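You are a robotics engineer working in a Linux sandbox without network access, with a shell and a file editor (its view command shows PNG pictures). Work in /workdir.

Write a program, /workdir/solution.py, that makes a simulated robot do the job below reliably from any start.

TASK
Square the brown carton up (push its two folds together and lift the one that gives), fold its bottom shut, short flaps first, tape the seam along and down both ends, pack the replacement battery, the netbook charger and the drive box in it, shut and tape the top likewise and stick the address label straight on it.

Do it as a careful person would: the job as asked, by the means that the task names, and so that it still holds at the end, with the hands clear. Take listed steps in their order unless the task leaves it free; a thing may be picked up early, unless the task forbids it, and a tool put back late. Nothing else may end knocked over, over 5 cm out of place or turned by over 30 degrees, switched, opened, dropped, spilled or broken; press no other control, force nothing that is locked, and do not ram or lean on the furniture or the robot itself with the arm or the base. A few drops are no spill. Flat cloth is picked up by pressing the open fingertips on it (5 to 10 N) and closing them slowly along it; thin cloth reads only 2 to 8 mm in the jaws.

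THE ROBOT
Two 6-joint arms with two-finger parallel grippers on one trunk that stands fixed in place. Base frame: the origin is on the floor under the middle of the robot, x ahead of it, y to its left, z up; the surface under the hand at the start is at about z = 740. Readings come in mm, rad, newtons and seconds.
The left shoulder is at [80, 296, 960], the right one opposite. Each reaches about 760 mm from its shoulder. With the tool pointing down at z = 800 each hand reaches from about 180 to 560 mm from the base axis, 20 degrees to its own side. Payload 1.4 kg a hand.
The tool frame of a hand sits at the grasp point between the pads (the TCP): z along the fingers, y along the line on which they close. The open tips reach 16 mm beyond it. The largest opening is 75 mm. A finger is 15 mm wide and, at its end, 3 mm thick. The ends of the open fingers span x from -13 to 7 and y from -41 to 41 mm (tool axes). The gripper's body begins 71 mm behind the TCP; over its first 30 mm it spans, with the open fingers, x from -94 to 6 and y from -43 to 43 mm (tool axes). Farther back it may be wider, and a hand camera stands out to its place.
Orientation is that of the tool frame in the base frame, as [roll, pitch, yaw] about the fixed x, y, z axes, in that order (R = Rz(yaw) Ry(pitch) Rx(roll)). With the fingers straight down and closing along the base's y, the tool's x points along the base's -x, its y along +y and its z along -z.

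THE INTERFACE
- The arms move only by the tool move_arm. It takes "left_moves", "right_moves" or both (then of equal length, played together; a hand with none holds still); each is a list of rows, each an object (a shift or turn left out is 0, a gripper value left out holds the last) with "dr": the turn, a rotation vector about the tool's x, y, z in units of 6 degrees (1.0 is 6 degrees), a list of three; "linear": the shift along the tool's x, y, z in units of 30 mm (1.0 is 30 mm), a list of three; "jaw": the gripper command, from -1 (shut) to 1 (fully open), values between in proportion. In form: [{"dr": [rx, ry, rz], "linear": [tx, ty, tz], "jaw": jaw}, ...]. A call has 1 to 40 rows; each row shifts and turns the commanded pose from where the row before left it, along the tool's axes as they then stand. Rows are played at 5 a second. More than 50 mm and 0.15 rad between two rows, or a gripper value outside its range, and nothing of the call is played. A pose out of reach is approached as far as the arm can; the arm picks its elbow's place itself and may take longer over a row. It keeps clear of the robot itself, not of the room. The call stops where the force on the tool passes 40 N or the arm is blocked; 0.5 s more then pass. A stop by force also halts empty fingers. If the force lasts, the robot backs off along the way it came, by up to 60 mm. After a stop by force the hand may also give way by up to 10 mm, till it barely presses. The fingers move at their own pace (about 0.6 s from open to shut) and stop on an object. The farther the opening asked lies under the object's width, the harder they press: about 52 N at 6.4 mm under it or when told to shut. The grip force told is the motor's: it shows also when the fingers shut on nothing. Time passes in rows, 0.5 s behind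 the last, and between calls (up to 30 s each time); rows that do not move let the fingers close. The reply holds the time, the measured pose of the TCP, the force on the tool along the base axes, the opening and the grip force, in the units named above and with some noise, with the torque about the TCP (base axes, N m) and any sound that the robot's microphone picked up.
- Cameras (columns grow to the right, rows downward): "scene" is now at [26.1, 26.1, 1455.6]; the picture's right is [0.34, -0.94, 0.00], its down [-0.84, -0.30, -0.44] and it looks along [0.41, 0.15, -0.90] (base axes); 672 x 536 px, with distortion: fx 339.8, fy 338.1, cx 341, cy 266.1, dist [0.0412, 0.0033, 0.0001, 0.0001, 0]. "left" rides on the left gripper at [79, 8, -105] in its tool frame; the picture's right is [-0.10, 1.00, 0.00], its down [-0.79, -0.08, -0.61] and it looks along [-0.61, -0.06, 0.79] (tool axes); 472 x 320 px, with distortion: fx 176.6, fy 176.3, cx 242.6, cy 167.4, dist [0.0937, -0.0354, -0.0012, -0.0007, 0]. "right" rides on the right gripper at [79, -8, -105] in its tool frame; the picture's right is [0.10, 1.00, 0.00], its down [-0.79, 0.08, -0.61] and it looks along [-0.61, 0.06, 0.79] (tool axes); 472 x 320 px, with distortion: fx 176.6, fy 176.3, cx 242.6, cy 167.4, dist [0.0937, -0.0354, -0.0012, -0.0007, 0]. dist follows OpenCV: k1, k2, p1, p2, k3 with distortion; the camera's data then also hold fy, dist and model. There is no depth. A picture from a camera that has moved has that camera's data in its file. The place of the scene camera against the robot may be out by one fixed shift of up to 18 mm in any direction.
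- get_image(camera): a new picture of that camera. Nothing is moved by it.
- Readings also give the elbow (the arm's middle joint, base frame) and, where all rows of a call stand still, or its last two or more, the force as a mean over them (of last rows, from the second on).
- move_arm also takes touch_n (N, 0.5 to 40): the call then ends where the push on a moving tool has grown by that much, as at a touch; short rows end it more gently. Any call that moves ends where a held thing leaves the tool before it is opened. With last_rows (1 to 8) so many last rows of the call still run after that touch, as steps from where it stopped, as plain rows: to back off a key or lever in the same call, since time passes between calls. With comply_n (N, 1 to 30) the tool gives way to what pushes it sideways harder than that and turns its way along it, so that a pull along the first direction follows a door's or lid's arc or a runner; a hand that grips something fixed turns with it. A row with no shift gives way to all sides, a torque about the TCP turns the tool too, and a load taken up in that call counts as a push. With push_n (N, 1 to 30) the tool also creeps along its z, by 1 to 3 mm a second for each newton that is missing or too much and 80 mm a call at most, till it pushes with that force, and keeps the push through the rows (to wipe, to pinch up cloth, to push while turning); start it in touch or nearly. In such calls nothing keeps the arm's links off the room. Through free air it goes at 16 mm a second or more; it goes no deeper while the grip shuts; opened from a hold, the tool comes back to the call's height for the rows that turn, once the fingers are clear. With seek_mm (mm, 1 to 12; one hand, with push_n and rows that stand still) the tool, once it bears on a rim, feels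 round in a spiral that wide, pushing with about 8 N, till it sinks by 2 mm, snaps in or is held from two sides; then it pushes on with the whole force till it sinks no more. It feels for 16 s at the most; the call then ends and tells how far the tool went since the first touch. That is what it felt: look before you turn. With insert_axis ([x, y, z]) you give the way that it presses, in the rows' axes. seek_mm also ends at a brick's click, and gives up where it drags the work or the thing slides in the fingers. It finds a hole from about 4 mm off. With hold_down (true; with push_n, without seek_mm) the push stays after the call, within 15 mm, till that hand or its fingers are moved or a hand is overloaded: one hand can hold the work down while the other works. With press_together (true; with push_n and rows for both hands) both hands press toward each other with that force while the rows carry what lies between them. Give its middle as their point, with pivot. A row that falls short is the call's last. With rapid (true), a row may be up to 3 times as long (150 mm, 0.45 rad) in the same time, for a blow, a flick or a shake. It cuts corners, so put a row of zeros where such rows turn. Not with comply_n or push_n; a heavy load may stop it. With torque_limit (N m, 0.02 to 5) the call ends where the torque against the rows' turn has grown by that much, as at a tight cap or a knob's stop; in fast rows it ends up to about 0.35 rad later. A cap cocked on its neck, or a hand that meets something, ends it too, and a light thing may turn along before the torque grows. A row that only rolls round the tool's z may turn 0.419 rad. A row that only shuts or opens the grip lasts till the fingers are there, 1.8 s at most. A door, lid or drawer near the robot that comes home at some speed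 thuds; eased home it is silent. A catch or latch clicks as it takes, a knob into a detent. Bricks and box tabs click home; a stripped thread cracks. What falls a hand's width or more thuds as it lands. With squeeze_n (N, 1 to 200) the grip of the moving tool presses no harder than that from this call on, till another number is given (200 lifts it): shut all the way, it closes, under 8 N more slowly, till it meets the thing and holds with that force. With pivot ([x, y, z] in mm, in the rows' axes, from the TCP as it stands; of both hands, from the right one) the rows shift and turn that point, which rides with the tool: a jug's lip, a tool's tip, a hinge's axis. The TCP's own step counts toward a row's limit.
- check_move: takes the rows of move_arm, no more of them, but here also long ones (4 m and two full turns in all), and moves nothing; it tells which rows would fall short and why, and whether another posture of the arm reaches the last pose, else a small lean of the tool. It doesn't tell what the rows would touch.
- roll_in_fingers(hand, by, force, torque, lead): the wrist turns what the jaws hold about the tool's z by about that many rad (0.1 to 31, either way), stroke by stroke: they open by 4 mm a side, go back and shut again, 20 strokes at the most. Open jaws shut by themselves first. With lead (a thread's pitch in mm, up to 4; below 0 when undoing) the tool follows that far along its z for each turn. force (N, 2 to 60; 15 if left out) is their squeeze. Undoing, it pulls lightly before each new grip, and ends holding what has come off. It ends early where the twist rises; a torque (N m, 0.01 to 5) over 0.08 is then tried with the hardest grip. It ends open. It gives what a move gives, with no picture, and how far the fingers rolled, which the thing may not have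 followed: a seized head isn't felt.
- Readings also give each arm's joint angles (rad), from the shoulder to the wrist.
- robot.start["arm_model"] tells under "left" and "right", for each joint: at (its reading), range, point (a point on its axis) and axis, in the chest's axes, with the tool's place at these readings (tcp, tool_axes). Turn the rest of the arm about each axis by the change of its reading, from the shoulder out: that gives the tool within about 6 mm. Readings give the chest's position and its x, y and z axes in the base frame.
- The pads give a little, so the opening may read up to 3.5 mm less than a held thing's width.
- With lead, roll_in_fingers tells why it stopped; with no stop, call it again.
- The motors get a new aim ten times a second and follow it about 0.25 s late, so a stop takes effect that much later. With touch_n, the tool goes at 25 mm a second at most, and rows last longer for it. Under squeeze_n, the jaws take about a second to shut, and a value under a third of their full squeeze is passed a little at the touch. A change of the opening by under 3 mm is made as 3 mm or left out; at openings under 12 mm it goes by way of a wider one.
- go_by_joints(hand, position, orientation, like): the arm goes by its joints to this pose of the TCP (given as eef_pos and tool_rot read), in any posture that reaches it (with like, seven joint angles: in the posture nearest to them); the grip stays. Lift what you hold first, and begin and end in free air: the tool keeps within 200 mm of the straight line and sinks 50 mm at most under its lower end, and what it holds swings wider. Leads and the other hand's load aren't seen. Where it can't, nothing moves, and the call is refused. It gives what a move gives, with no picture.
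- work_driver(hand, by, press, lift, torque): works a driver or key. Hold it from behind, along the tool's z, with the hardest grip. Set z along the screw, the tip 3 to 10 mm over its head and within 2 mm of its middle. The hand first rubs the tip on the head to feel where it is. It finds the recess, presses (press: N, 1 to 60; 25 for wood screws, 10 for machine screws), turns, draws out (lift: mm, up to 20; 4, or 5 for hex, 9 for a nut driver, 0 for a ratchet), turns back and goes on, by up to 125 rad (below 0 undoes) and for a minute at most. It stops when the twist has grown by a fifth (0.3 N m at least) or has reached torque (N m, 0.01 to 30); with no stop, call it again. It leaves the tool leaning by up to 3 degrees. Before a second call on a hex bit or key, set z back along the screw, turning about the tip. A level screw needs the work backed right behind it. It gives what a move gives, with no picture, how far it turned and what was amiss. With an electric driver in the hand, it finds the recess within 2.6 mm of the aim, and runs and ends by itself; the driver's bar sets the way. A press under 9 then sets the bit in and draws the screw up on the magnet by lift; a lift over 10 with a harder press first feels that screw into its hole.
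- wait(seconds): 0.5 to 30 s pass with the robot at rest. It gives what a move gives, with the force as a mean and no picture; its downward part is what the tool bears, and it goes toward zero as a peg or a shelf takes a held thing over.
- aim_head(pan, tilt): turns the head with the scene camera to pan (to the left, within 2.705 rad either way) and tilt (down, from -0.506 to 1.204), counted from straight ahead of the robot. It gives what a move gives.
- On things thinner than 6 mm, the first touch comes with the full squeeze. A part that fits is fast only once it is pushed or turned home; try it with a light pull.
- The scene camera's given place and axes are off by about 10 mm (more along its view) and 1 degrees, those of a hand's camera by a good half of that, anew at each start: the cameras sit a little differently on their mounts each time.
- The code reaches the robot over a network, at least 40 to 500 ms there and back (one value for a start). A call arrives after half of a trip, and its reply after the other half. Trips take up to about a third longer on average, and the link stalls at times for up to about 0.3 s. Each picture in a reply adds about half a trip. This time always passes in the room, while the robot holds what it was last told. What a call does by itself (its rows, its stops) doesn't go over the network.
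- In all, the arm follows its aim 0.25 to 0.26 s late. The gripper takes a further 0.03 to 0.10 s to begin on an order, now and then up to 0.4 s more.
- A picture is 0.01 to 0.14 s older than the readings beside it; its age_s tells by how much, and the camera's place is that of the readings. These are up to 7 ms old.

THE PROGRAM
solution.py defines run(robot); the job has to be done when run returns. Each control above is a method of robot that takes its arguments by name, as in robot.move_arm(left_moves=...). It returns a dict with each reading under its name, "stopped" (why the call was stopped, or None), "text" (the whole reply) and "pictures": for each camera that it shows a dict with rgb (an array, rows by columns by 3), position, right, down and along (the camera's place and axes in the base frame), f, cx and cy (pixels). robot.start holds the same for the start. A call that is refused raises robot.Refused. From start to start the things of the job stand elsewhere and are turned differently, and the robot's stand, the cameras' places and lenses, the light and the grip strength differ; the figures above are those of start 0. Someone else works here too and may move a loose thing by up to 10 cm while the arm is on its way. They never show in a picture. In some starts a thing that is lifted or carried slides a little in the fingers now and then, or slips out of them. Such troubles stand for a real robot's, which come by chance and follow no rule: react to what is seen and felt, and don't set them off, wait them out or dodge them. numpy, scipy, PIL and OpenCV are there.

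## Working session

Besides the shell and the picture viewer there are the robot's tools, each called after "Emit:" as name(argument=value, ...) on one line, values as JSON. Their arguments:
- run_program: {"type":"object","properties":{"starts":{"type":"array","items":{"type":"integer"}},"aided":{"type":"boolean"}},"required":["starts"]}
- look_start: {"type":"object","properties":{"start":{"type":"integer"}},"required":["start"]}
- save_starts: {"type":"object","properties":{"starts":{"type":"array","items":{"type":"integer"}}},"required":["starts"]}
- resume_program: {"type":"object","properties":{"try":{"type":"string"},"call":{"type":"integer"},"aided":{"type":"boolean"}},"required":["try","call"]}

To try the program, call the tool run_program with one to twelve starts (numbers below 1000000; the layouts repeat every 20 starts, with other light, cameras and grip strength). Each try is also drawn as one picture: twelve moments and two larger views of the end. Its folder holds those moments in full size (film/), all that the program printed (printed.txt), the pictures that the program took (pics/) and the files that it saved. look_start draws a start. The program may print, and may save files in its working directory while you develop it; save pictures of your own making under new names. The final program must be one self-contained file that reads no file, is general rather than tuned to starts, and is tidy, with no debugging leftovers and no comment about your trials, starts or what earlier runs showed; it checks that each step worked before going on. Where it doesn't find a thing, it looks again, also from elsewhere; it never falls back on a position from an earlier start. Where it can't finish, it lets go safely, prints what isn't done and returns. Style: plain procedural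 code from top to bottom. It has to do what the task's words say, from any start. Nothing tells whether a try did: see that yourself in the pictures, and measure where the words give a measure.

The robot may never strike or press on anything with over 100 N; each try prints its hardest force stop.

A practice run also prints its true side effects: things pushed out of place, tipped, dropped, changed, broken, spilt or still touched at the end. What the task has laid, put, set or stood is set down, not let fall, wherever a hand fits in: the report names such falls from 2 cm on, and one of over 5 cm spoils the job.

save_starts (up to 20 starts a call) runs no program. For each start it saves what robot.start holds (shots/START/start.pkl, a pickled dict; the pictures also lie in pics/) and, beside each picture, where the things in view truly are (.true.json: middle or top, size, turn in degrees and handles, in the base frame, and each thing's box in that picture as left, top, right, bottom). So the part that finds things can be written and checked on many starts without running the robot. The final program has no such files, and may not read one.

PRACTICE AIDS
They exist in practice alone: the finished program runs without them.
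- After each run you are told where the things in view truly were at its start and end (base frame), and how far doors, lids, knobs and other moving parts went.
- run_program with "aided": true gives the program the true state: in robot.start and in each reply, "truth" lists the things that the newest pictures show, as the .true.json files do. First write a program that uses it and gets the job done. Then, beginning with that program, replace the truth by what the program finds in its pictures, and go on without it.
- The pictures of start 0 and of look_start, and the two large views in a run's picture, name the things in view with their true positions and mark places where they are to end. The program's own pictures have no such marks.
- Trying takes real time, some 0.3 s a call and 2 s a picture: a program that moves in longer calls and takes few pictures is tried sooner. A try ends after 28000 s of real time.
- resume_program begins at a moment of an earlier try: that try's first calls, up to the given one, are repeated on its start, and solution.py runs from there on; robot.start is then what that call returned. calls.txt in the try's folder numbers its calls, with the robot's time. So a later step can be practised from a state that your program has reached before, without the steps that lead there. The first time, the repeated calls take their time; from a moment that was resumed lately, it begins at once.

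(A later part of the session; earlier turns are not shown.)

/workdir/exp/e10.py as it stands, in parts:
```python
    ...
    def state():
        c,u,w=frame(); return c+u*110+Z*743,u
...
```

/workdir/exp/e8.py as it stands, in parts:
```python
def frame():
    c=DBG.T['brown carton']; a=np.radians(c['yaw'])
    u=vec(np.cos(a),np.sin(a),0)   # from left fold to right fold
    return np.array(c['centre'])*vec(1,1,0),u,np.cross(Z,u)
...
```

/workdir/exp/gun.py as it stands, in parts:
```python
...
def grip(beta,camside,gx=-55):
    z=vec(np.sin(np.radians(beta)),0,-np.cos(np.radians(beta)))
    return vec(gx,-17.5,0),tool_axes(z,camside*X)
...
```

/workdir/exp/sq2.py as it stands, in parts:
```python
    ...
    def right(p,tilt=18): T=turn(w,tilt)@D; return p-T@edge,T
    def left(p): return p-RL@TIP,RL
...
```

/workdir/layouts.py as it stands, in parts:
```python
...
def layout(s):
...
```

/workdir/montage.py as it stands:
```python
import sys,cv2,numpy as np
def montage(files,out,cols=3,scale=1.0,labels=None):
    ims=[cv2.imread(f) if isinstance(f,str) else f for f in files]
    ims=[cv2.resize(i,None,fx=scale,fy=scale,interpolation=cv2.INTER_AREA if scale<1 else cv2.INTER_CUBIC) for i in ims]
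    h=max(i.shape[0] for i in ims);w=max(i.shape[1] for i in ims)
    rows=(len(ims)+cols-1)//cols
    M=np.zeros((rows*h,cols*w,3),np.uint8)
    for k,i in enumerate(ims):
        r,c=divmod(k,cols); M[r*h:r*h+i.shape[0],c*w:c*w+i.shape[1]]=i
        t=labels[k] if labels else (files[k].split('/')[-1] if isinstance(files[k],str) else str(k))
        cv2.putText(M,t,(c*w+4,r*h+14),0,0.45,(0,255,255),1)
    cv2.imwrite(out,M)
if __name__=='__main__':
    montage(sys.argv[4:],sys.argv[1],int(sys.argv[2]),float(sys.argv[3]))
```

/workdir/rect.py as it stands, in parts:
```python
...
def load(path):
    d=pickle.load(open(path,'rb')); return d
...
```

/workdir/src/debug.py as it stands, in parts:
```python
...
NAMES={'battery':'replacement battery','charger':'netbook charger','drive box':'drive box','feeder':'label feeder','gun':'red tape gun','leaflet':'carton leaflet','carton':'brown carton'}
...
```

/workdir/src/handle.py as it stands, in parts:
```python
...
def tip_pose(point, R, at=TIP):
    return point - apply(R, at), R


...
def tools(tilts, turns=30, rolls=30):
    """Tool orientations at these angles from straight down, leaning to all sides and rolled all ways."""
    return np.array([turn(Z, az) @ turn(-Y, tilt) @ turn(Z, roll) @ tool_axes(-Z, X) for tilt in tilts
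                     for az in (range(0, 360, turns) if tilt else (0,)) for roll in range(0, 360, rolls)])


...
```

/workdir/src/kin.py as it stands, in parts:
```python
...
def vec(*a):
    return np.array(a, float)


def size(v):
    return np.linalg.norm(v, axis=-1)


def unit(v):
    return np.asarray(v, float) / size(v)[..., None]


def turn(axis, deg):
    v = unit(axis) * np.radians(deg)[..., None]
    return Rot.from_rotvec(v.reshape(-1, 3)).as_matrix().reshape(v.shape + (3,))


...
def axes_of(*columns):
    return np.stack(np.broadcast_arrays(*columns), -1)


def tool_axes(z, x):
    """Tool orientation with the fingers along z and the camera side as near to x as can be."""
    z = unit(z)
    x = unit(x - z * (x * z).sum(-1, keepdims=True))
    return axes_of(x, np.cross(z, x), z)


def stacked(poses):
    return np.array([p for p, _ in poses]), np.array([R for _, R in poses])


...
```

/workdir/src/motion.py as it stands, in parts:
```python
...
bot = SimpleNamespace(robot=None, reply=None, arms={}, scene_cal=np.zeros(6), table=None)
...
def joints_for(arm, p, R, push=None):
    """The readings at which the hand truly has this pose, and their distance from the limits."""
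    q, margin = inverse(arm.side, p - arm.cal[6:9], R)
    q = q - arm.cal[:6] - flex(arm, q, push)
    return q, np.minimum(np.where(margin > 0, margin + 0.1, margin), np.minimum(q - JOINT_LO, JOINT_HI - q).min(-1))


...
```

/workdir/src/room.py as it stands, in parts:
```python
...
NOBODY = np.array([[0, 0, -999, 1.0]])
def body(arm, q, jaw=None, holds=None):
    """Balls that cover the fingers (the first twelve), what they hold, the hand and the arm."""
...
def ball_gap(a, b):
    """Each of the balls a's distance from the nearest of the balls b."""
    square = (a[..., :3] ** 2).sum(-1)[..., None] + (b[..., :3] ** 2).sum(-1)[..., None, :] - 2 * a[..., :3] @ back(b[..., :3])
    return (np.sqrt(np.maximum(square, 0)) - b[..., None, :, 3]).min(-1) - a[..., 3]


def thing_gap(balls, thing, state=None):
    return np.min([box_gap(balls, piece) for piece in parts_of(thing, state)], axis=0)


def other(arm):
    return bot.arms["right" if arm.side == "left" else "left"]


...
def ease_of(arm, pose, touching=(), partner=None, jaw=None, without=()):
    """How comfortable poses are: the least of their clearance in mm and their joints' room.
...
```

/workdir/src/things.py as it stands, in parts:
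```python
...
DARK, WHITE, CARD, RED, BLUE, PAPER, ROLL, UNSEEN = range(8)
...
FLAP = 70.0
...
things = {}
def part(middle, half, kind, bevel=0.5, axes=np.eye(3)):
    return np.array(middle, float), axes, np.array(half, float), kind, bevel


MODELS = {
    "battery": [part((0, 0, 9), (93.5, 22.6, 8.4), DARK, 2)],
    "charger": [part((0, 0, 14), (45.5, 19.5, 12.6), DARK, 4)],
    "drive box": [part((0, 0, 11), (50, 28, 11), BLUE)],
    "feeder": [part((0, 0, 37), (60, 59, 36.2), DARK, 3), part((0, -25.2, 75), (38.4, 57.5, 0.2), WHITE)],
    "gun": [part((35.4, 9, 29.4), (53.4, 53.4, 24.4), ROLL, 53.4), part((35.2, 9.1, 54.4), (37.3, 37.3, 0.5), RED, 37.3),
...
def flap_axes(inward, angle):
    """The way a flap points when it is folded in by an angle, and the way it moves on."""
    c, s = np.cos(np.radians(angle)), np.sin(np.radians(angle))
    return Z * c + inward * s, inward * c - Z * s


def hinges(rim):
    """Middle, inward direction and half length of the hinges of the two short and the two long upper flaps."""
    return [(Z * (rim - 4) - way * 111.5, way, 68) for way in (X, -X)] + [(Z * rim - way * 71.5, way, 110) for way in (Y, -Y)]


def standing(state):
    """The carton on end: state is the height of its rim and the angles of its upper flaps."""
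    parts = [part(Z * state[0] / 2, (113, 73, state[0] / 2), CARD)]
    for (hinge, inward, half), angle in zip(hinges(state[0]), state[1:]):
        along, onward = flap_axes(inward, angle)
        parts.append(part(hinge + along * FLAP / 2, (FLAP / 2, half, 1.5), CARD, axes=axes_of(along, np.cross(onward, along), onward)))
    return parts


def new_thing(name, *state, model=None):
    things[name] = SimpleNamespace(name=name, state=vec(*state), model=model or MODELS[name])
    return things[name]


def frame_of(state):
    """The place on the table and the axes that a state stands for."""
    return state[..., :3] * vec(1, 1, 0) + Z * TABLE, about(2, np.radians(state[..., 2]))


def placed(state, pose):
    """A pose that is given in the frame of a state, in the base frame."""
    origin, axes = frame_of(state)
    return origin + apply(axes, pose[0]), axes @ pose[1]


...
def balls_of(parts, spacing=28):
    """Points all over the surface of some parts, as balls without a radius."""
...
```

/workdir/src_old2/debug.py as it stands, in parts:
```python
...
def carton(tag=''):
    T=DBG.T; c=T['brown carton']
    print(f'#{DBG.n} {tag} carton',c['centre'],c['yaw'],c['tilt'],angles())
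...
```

View /workdir/runs/047_start33/film.png

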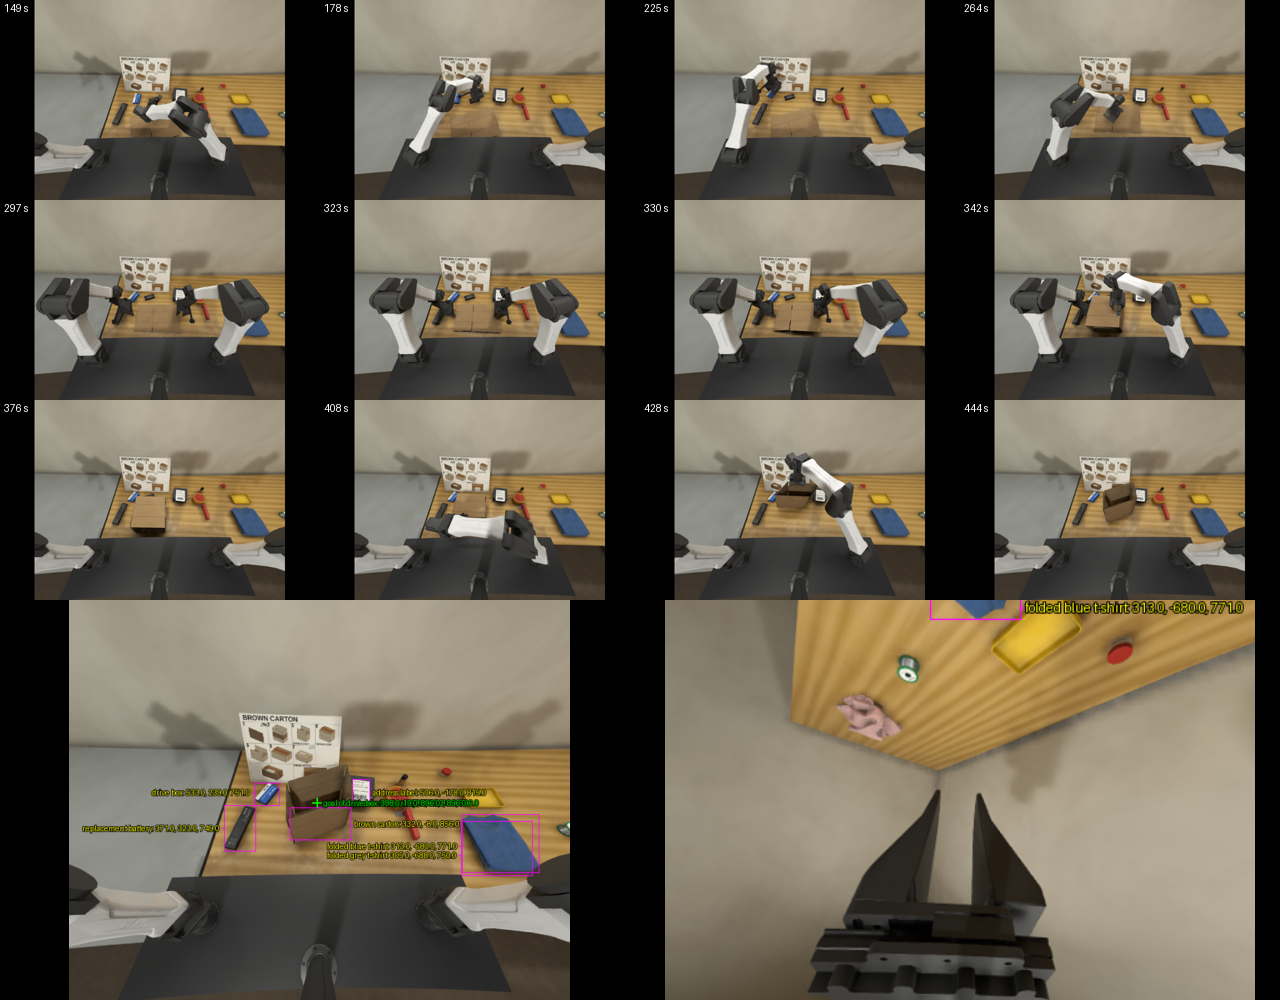

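```bash
cd /workdir && python - <<'EOF'
import re
s=open('src/things.py').read()
s=s.replace('''    parts = [part(Z * state[0] / 2, (113, 73, state[0] / 2), CARD)]
    for (hinge, inward, half), angle in zip(hinges(state[0]), state[1:]):
        along, onward = flap_axes(inward, angle)
        parts.append(part(hinge + along * FLAP / 2, (FLAP / 2, half, 1.5), CARD, axes=axes_of(along, np.cross(onward, along), onward)))
    return parts
''','''    parts = []
    for (hinge, inward, half), angle in zip(hinges(state[0]), state[1:]):
        for (along, onward), length, wider in ((flap_axes(inward, angle), FLAP, 0), ((-Z, inward), hinge[2], 3)):
            axes = axes_of(along, np.cross(onward, along), onward)
            parts.append(part(hinge + along * length / 2, (length / 2, half + wider, 1.5), CARD, axes=axes))
    return parts
''')
open('src/things.py','w').write(s)
EOF
cat > src/fold.py <<'EOF'

# ---------------------------------------------------------------- folding the flaps
# In the frame of the standing carton, x runs along the seam. Flaps 0 and 1 are the short ones, 2 and 3 the long ones.

SHANK = np.r_[2:6, 8:20]


def on_flap(rim, flap, angle):
    """Where the fingertips bear on a flap that is folded in by an angle."""
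    hinge, inward, _ = hinges(rim)[flap]
    along, onward = flap_axes(inward, angle)
    return hinge + along * np.interp(angle, [0, 90, 135], [58, 50, 54] if flap < 2 else [50] * 3) - onward * 4


def on_wall(rim, flap, off=4):
    """A point outside the wall under a flap."""
    hinge, inward, _ = hinges(rim)[flap]
    return hinge - inward * off - Z * 12


def ranked_tools(arm, state, stages, best_way):
    """Orientations for the closed fingers in the carton's frame, best first, their scores and the arm's balls.

    Each stage is the angles of the flaps and the place of the fingertips, which alone may touch the carton."""
    R = tools((0, 15, 30, 45, 60, 72))
    cost = 13 * size(R[:, :, 2] - unit(best_way))
    ease = np.full(len(R), 30.0)
    for angles, point in stages:
        R, cost, ease = (a[ease > 0] for a in (R, cost, ease))
        pose = placed(state, tip_pose(point, R))
        gap = thing_gap(body(arm, joints_for(arm, *pose)[0], 0), things["carton"], np.r_[state[:4], angles])
        ease = np.min([ease, ease_of(arm, pose, (), NOBODY, 0, ("carton",)), 10 + 3 * gap[:, SHANK].min(1), gap[:, 20:].min(1)], axis=0)
    best = np.argsort(cost - ease)[:min(25, (ease > 0).sum())]
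    poses = placed(state, tip_pose(np.array([point for _, point in stages]), R[best, None]))
    return R[best], (ease - cost)[best], body(arm, joints_for(arm, *poses)[0], 0)


def best_pair(left, right):
    """The score and the orientations of the best pair out of two rankings, with the arms clear of each other."""
    if not len(left[0]) or not len(right[0]):
        return -99, None
    gap = ball_gap(left[2][:, None], right[2])
    gap[..., :12] += 12
    score = (left[1][:, None] + right[1] + np.minimum(left[1][:, None], right[1])) / 3 + np.minimum(gap.min((2, 3)) - 45, 0)
    i, k = np.unravel_index(score.argmax(), score.shape)
    return score[i, k], (left[0][i], right[0][k])


def flaps_by_hand(state, flaps):
    """Two opposite flaps, the left hand's first."""
    return sorted(flaps, key=lambda flap: -(frame_of(state)[1] @ hinges(0)[flap][0])[1])


def short_flap_tools(state):
    rankings = []
    for arm, flap in zip(bot.arms.values(), flaps_by_hand(state, (0, 1))):
        stages = [((max(a, 0), max(a, 0), 0, 0), on_flap(state[3], flap, a)) for a in (90, -20, 0, 45, 135)]
        rankings.append(ranked_tools(arm, state, stages, hinges(0)[flap][1] * 0.6 - Z))
    return best_pair(*rankings)


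def long_flap_tools(state):
    rankings = []
    for arm, flap in zip(bot.arms.values(), flaps_by_hand(state, (2, 3))):
        fold = [((90, 90, max(a, 0) * (flap == 2), max(a, 0) * (flap == 3)), on_flap(state[3], flap, a)) for a in (-20, 0, 90)]
        anvil = [((90, 90, 0, 0), on_wall(state[3], flap))] * 3
        rankings.append(ranked_tools(arm, state, fold + anvil if arm.side == "left" else anvil + fold, hinges(0)[flap][1] - Z * 0.8))
    return best_pair(*rankings)
EOF
echo "kin motion things room vision survey handle square fold" > parts.txt
cat > t11.py <<'EOF'
exec(open('off.py').read())
import time
rim=float(sys.argv[1]); f=short_flap_tools if sys.argv[2]=='s' else long_flap_tools
new_thing('carton',0,0,0,rim,0,0,0,0,model=standing)
t=time.time()
for x in (300,340,380,420,460):
    print('x',x)
    for y in (-160,-80,0,80):
        print('  y%5d'%y,*['%4d'%f(vec(x,y,a,rim,0,0,0,0))[0] for a in range(90,181,15)])
print(time.time()-t)
EOF
export OMP_NUM_THREADS=1 OPENBLAS_NUM_THREADS=1
(python t11.py 161 s > tmp/a; python t11.py 161 l > tmp/b) & (python t11.py 94 s > tmp/c; python t11.py 94 l > tmp/d); wait; paste tmp/a tmp/b tmp/c tmp/d | expand -t 11
```

```text
x 300      x 300      x 300      x 300
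  y -160   19   18   13    9    9    9   -2   y -160    0   19   21   24   28   28   26   y -160   24   18   11   11    6   -4  -78   y -160  -99  -99    7   21   26   28   28
  y  -80   29   21   16   11    9    9    7   y  -80    4   20   21   24   28   28   28   y  -80   29   29   12   11    6   -4  -81   y  -80  -99  -99    9   20   26   28   28
  y    0   29   29   17   11    9    9    8   y    0    5   21   21   26   26   28   28   y    0   29   29   19   11    7   -4  -87   y    0  -99  -99    7   20   26   28   28
  y   80   29   29   19   12   10    9    4   y   80    8   16   21   23   26   26   28   y   80   29   29   19   12    7   -3  -86   y   80  -99  -99    7   21   24   28   28
x 340      x 340      x 340      x 340
  y -160   20   18   15   11    9    9   -3   y -160  -99   20   21   25   26   28   26   y -160   26   18   17   11   10    7   -1   y -160    0   11   18   24   28   28   28
  y  -80   29   19   18   10   10    9    8   y  -80  -99   23   23   25   26   28   28   y  -80   29   28   18   11   10    7    6   y  -80    2    9   15   24   26   28   28
  y    0   29   26   18   12   10    9    7   y    0  -99   23   23   26   26   28   28   y    0   29   29   26   11   10    8    6   y    0    2   10   18   25   26   28   28
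  y   80   29   29   18   11   10    8    0   y   80  -99   14   23   23   26   26   28   y   80   29   29   28   12   10    8    2   y   80    0   10   18   24   26   28   28
x 380      x 380      x 380      x 380
  y -160   19   18   15   14   12    9  -14   y -160  -99   15   22   25   26   28   26   y -160   27   18   19   12   10    9    0   y -160   -1   15   21   24   26   28   28
  y  -80   28   18   17   14   11    9    0   y  -80  -99   18   23   26   26   28   28   y  -80   29   27   18   15   10    9    9   y  -80  -99   21   20   25   26   28   28
  y    0   29   21   18   14   11    9   -4   y    0  -99   12   23   23   26   28   28   y    0   29   29   19   17   10    9    6   y    0  -99   22   23   26   26   28   28
  y   80   28   24   18   14   11    0  -26   y   80  -99    5   23   23   26   26   28   y   80   29   29   19   17    9    7   -7   y   80  -99   17   23   25   26   28   28
x 420      x 420      x 420      x 420
  y -160   18   18   15   14   14    3  -27   y -160  -99  -99   21   25   26   28   26   y -160   28   18   19   15   13   11   -7   y -160  -99   11   21   25   26   28   28
  y  -80   25   18   15   14   14    4   -3   y  -80  -99   11   23   23   26   28   28   y  -80   29   25   18   15   13   11   -3   y  -80  -99   12   23   25   26   28   28
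  y    0   29   18   15   14   14    1  -20   y    0  -99    3   23   23   26   26   28   y    0   29   29   19   15   11    7   -3   y    0  -99   11   23   26   26   28   28
  y   80   25   18   14   14    0  -60  -51   y   80  -99  -99   22   23   25   26   28   y   80   29   29   18   15   11    0  -35   y   80  -99    5   23   23   26   26   28
x 460      x 460      x 460      x 460
  y -160   17   15   15   14    9   -1  -33   y -160  -99  -99   18   23   25   28   26   y -160   24   18   15   15   14    3  -18   y -160  -99  -99   21   23   25   28   28
  y  -80   20   18   15   15    6    1  -25   y  -80  -99  -99   21   23   26   26   28   y  -80   29   18   18   15   14   -2   -7   y  -80  -99  -99   21   23   26   28   28
  y    0   25   18   14   14    1  -19  -57   y    0  -99  -99   19   23   26   26   28   y    0   29   22   18   15   12   -2  -26   y    0  -99  -99   23   23   26   26   28
  y   80   20   18   14  -21  -63  -99  -99   y   80  -99  -99   14   23   23   26   28   y   80   29   21   14   15  -19  -58  -50   y   80  -99  -99   23   23   26   26   28
27.247944116592407    30.202279329299927    28.490928888320923    30.08488917350769
```

```bash
cd /workdir
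cat > src/tape.py <<'EOF'

# ---------------------------------------------------------------- taping
# The tape is laid along +x of the standing carton's frame: up the first end wall, over the top and down the last.

ROLLER = vec(141, -50.3, 29)        # its middle, in the gun's frame
ROLLER_RADIUS = 12.0


def gun_grip(lean, camera_side, x):
    """A hand's pose on the gun's handle, in the gun's frame."""
    return vec(x, -18, 29), tool_axes(turn(-Y, lean) @ -Z, X * camera_side)


def held_balls(model, grip, spacing=28):
    balls = balls_of(model, spacing)
    return np.c_[(balls[:, :3] - grip[0]) @ grip[1], np.full(len(balls), 2.0)]


def rolling(grip, roller, elevation):
    """The hand that holds the gun with its roller at a place and its handle raised by an angle."""
    axes = turn(-Y, elevation) @ axes_of(-X, Z, Y)
    return roller + axes @ (grip[0] - ROLLER), axes @ grip[1]
EOF
echo "kin motion things room vision survey handle square fold tape" > parts.txt
cat > t12.py <<'EOF'
exec(open('off.py').read())
K=np.array([(-150,-50,78),(-125,-50,78),(-125,12,72),(-55,12,65),(30,12,53),(100,12,44),(125,12,43),(125,-50,44),(135,-55,72)])
R.jaw=22; T2=tools((0,20,35,50,62),30,45)
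def ev(st,top,beta):
    gr=gun_grip(beta,1,-50); R.holds=held_balls(MODELS['gun'],gr,40)
    new_thing('carton',*st,top-3,90,90,90,90,model=standing)
    P=placed(st,stacked([rolling(gr,vec(k[0],0,top+k[1]),k[2]) for k in K]))
    e=ease_of(R,P,('carton',),NOBODY)
    if e.min()<3: return '%3d@%d       '%(max(-9,e.min()),e.argmin())
    B=body(R,joints_for(R,*P)[0])
    T=np.array([tool_axes(-Z-X*np.tan(np.radians(t)),X*k) for t in (15,25,37,50,60) for k in (1,-1)])
    h1=max(ease_of(L,placed(st,tip_pose(vec(a,0,top),T)),('carton',),B[:4].reshape(-1,4),40).max() for a in (40,55,70))
    h2=max(ease_of(L,placed(st,tip_pose(vec(a,-52,top),T2)),('carton',),B[5:].reshape(-1,4),0).max() for a in (-40,20,70))
    return '%3d@%d %3d%3d'%(e.min(),e.argmin(),h1,h2)
top=float(sys.argv[1]); beta=float(sys.argv[2])
for x in (380,410,440,470):
    print('x',x,'top',top,'beta',beta)
    for y in (-160,-110,-60,-10,40):
        print('  y%5d'%y,*[ev(vec(x,y,a),top,beta) for a in (135,145,155,165)],sep='|')
EOF
export OMP_NUM_THREADS=1 OPENBLAS_NUM_THREADS=1
(python t12.py 164 30 > tmp/a; python t12.py 164 15 > tmp/b) & (python t12.py 97 30 > tmp/c; python t12.py 97 15 > tmp/d); wait; paste tmp/a tmp/c ; paste tmp/b tmp/d
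```

```text
x 380 top 164.0 beta 30.0	x 380 top 97.0 beta 30.0
  y -160| -9@6       | -9@6       |  3@6  22 50| 30@7  18 50	  y -160| -9@6       | -9@6       |  3@6  22 50|  6@7  11 50
  y -110| -9@6       | -9@6       | -9@6       |  0@6       	  y -110| -9@6       | -9@6       | -9@6       |  0@6       
  y  -60| -9@6       | -9@6       | -9@6       | -9@6       	  y  -60| -9@6       | -9@6       | -9@6       | -9@6       
  y  -10| -9@6       | -9@6       | -9@6       | -9@6       	  y  -10| -9@6       | -9@6       | -9@6       | -9@6       
  y   40| -9@6       | -9@6       | -9@6       | -9@6       	  y   40| -9@6       | -9@6       | -9@6       | -9@6       
x 410 top 164.0 beta 30.0	x 410 top 97.0 beta 30.0
  y -160|  4@6  50 28| -4@6       | 28@6  39 50| 28@7  39 50	  y -160|  4@6  50 28| -4@6       | 10@7  39 50|  5@7  39 50
  y -110| -2@6       | -9@6       | -5@6       | 20@6  39 50	  y -110| -2@6       | -9@6       | -6@6       | 10@7  39 50
  y  -60| -5@6       | -9@6       | -9@6       |  5@6  39 50	  y  -60| -5@6       | -9@6       | -9@6       |  5@6  39 52
  y  -10| -7@6       | -9@6       | -9@6       | -9@6       	  y  -10| -7@6       | -9@6       | -9@6       | -9@6       
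  y   40| -9@6       | -9@6       | -9@6       | -9@6       	  y   40| -9@6       | -9@6       | -9@6       | -9@6       
x 440 top 164.0 beta 30.0	x 440 top 97.0 beta 30.0
  y -160| 34@6  51 17| 27@6  50 29| 34@7  50 45| 26@7  46 50	  y -160| 15@7  51 22| 12@7  50 35| 13@7  50 50|  4@7  43 50
  y -110| 22@6  50 19| 13@6  50 36| 21@6  50 50| 32@7  46 50	  y -110| 15@7  50 22| 12@7  50 36| 13@7  50 50| 11@7  43 50
  y  -60| 16@6  50  1|  6@6  50 34|  4@6  50 50| 29@6  46 50	  y  -60| 15@7  50  3|  6@6  50 34|  4@6  50 50| 18@7  43 50
  y  -10| 11@6  51 -4|  1@6       |  2@6       |  8@6  46 50	  y  -10| 12@6  51 -4|  1@6       |  2@6       |  8@6  43 50
  y   40|  7@6  53-32| -1@6       | -3@6       |  3@6  47 50	  y   40|  8@6  48-28| -1@6       | -3@6       |  3@6  43 50
x 470 top 164.0 beta 30.0	x 470 top 97.0 beta 30.0
  y -160| 57@6  51 13| 49@7  51 28| 35@7  51 35| 15@0  50 50	  y -160| 32@8  51 13| 32@7  51 28| 15@7  50 35|  4@7  50 50
  y -110| 46@6  51 12| 43@6  50 28| 45@7  50 39| 21@0  50 50	  y -110| 32@8  50 14| 32@7  50 34| 28@7  50 48| 13@7  50 50
  y  -60| 37@6  50  3| 30@6  50 28| 34@6  50 50| 21@0  50 50	  y  -60| 32@8  50  0| 30@6  50 28| 32@8  50 50| 25@7  50 50
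  y  -10| 30@6  52 -9| 22@6  50 14| 24@6  50 47| 17@0  50 50	  y  -10| 30@6  52 -4| 23@6  50 15| 24@6  50 47| 32@8  50 50
  y   40| 24@6  54-29| 17@6  50 -2| 17@6  50 30| -9@0       	  y   40| 25@7  54-23| 17@6  50 -2| 17@6  47 28| 28@6  47 50
x 380 top 164.0 beta 15.0	x 380 top 97.0 beta 15.0
  y -160| -9@6       |  7@6  39 51| 16@7  24 50| 13@7  18 51	  y -160| -9@6       | -9@7       | -9@7       | -9@7       
  y -110| -9@6       | -9@6       | -9@6       | 14@7  18 52	  y -110| -9@6       | -9@6       | -9@7       | -9@7       
  y  -60| -9@6       | -9@6       | -9@6       | -9@6       	  y  -60| -9@6       | -9@6       | -9@6       | -9@6       
  y  -10| -9@6       | -9@6       | -9@6       | -9@6       	  y  -10| -9@6       | -9@6       | -9@6       | -9@6       
  y   40| -9@6       | -9@6       | -9@6       | -9@6       	  y   40| -9@6       | -9@6       | -9@6       | -9@6       
x 410 top 164.0 beta 15.0	x 410 top 97.0 beta 15.0
  y -160| 11@6  51 29| 26@7  49 36| 15@7  39 50| 13@7  39 51	  y -160| -5@7       | -9@7       | -9@7       | -9@7       
  y -110|  3@6  51 27|  1@6       | 19@6  39 51| 14@7  39 51	  y -110| -5@7       | -9@7       | -7@7       | -9@7       
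  y  -60| -3@6       | -9@6       |  3@6  39 51| 12@6  39 50	  y  -60| -5@7       | -9@6       | -7@7       |  1@7       
  y  -10| -6@6       | -9@6       | -9@6       |  8@6  39 51	  y  -10| -6@6       | -9@6       | -9@6       |  1@7       
  y   40| -8@6       | -9@6       | -9@6       | -7@6       	  y   40| -7@6       | -9@6       | -9@6       | -7@6       
x 440 top 164.0 beta 15.0	x 440 top 97.0 beta 15.0
  y -160| 39@6  51 18| 26@7  50 29| 16@7  50 45| 12@7  46 51	  y -160| 23@7  51 23| 11@7  50 36| -9@7       | -9@7       
  y -110| 33@6  51 19| 28@6  51 36| 24@7  50 51| 15@7  46 51	  y -110| 23@7  51 22| 18@7  51 36|  8@7  50 51| -9@7       
  y  -60| 19@6  51  2| 19@6  51 34| 29@6  50 51| 22@7  46 51	  y  -60| 19@6  51  4| 18@7  51 35| 21@7  50 51|  6@7  43 50
  y  -10| 14@6  51 -4|  9@6  51 21| 15@6  51 48| 34@7  46 51	  y  -10| 15@6  51 -3|  9@6  51 23| 15@6  51 48| 21@7  43 50
  y   40| 10@6  51-15|  4@6  51 -1|  8@6  51 29| 22@6  47 51	  y   40| 10@6  48-16|  5@6  45 -3|  8@6  47 30| 22@6  43 51
x 470 top 164.0 beta 15.0	x 470 top 97.0 beta 15.0
  y -160| 44@7  51 13| 28@7  51 28| 17@7  51 35| 13@7  50 51	  y -160| 33@8  51 13| 14@7  51 28| -9@7       | -9@7       
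  y -110| 53@6  51 12| 41@7  51 28| 26@7  50 39| 16@7  50 51	  y -110| 33@8  51 15| 29@7  51 34| 11@7  50 48| -9@7       
  y  -60| 43@6  51  4| 47@6  51 29| 38@7  50 50| 24@7  50 51	  y  -60| 33@8  51  0| 33@8  51 29| 26@7  50 51|  9@7  50 51
  y  -10| 35@6  51 -8| 32@6  51 14| 45@6  51 47| 36@7  50 51	  y  -10| 33@8  51 -3| 32@6  51 15| 32@7  51 47| 24@7  50 51
  y   40| 29@7  52-18| 26@6  51 -2| 30@6  51 30| 44@0  50 50	  y   40| 27@6  52 -9| 26@6  51 -2| 30@6  51 29| 30@7  50 50
```

```bash
cd /workdir && cat > t13.py <<'EOF'
exec(open('off.py').read()); exec(open('layouts.py').read())
import json
def truth(s):
    T={}
    for f in glob.glob(f'shots/{s}/pics/*.true.json'):
        d=json.load(open(f)); d=d if isinstance(d,list) else d.get('things',d)
        for t in d: T[t['name']]=t
    return T
for s in range(20):
    T=truth(s); ok=layout(s)
    print(s,*['%s %s'%(n[:3],vec(*T[m].get('centre',T[m].get('middle'))[:2],T[m].get('yaw',0)).astype(int) if m in T else None)+('~%s'%things[n].state.round().astype(int) if ok and s<2 else '') for n,m in NAMES.items()])
EOF
python t13.py
```

```text
0 bat [210 329  90]~[202 329  90] cha [510 138 -58]~[503 134 122] dri [352 397 164]~[345 398 164] fee None~[ 635  -98 -101] gun [ 401 -272   11]~[ 394 -280   11] lea [701 211 -87]~[699 205 -87] car [264  34 -82]~[259  30 -83]
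1 bat [592 375 123]~[598 373 123] cha [398 332 -49]~[404 330 131] dri [472 218  -6]~[479 215  -7] fee None~[ 745 -127  -70] gun None~[ 579 -333   -6] lea None~[800 199 -86] car [499  41 -82]~[503  36 -82]
2 bat [327 268 -34] cha [259 147 160] dri [487 159 113] fee [ 539 -207  -71] gun None lea [708  96 -90] car [312 -74 -90]
3 bat [490 289 -27] cha [488 151  -9] dri [614  28 123] fee [ 676 -190  -90] gun [ 464 -406   10] lea None car [420 -30 -90]
4 bat [ 287  257 -142] cha [ 301  116 -121] dri [479 121 -20] fee [ 604 -248  -94] gun None lea [709  70 -90] car [258 -77 -65]
5 bat [387 358 150] cha [255 175 107] dri [561 193  71] fee [ 569 -160 -105] gun [ 469 -430   -4] lea None car [ 390   -6 -105]
6 bat [ 514  214 -147] cha [635 -60 -18] dri [589  70  74] fee [ 636 -308 -111] gun [ 488 -522   16] lea None car [ 403 -139  -86]
7 bat [343 239  -1] cha [ 376   96 -121] dri [497  57  52] fee None gun [ 493 -474   17] lea [725  79 -91] car [ 362 -119  -90]
8 bat [404 261   4] cha [545 170  39] dri [316 173 -10] fee [ 599 -163 -109] gun [ 395 -389   19] lea [709 170 -90] car None
9 bat [461 287  60] cha [ 324  166 -153] dri [512 -49  77] fee [ 641 -280  -80] gun [ 494 -459    4] lea None car [289 -14 -73]
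10 bat [450 335 -80] cha [314 295 126] dri [ 581  272 -164] fee [626  -5 -78] gun [ 541 -311  -10] lea None car [390  67 -78]
11 bat [404 262 -84] cha [456  55 -30] dri [546 187 164] fee [ 689 -300  -96] gun [ 517 -503    7] lea None car [ 479 -156  -94]
12 bat [292 344 177] cha [ 341  240 -108] dri [503  83  93] fee [ 549 -128 -107] gun [ 364 -343   -2] lea None car [ 286   38 -103]
13 bat [371 323 168] cha [498  48 109] dri [516 206 175] fee [ 531 -182  -98] gun [ 460 -357    2] lea None car [249 105 -74]
14 bat [ 511  298 -144] cha [235 308 162] dri [ 510  169 -165] fee [576 -90 -90] gun [ 364 -306   10] lea None car [320  70 -90]
15 bat [ 418  206 -160] cha [306 412 -66] dri [632  93  71] fee None gun [ 438 -338   11] lea None car [450 -11 -76]
16 bat [ 551  205 -134] cha [356 208 -80] dri [ 559 -105 -162] fee None gun None lea None car [353 -77 -89]
17 bat [327 221 169] cha [ 532 -115  102] dri [537 171 152] fee [ 626 -240  -90] gun [ 414 -456   10] lea None car [370 -80 -90]
18 bat [358 147 107] cha [ 515   52 -170] dri [621 -40 -24] fee None gun None lea None car [ 379 -128  -85]
19 bat [401 237 -82] cha [274 152 131] dri [547  57 140] fee [ 593 -258  -86] gun [ 431 -497   11] lea None car [ 392 -122  -81]
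```

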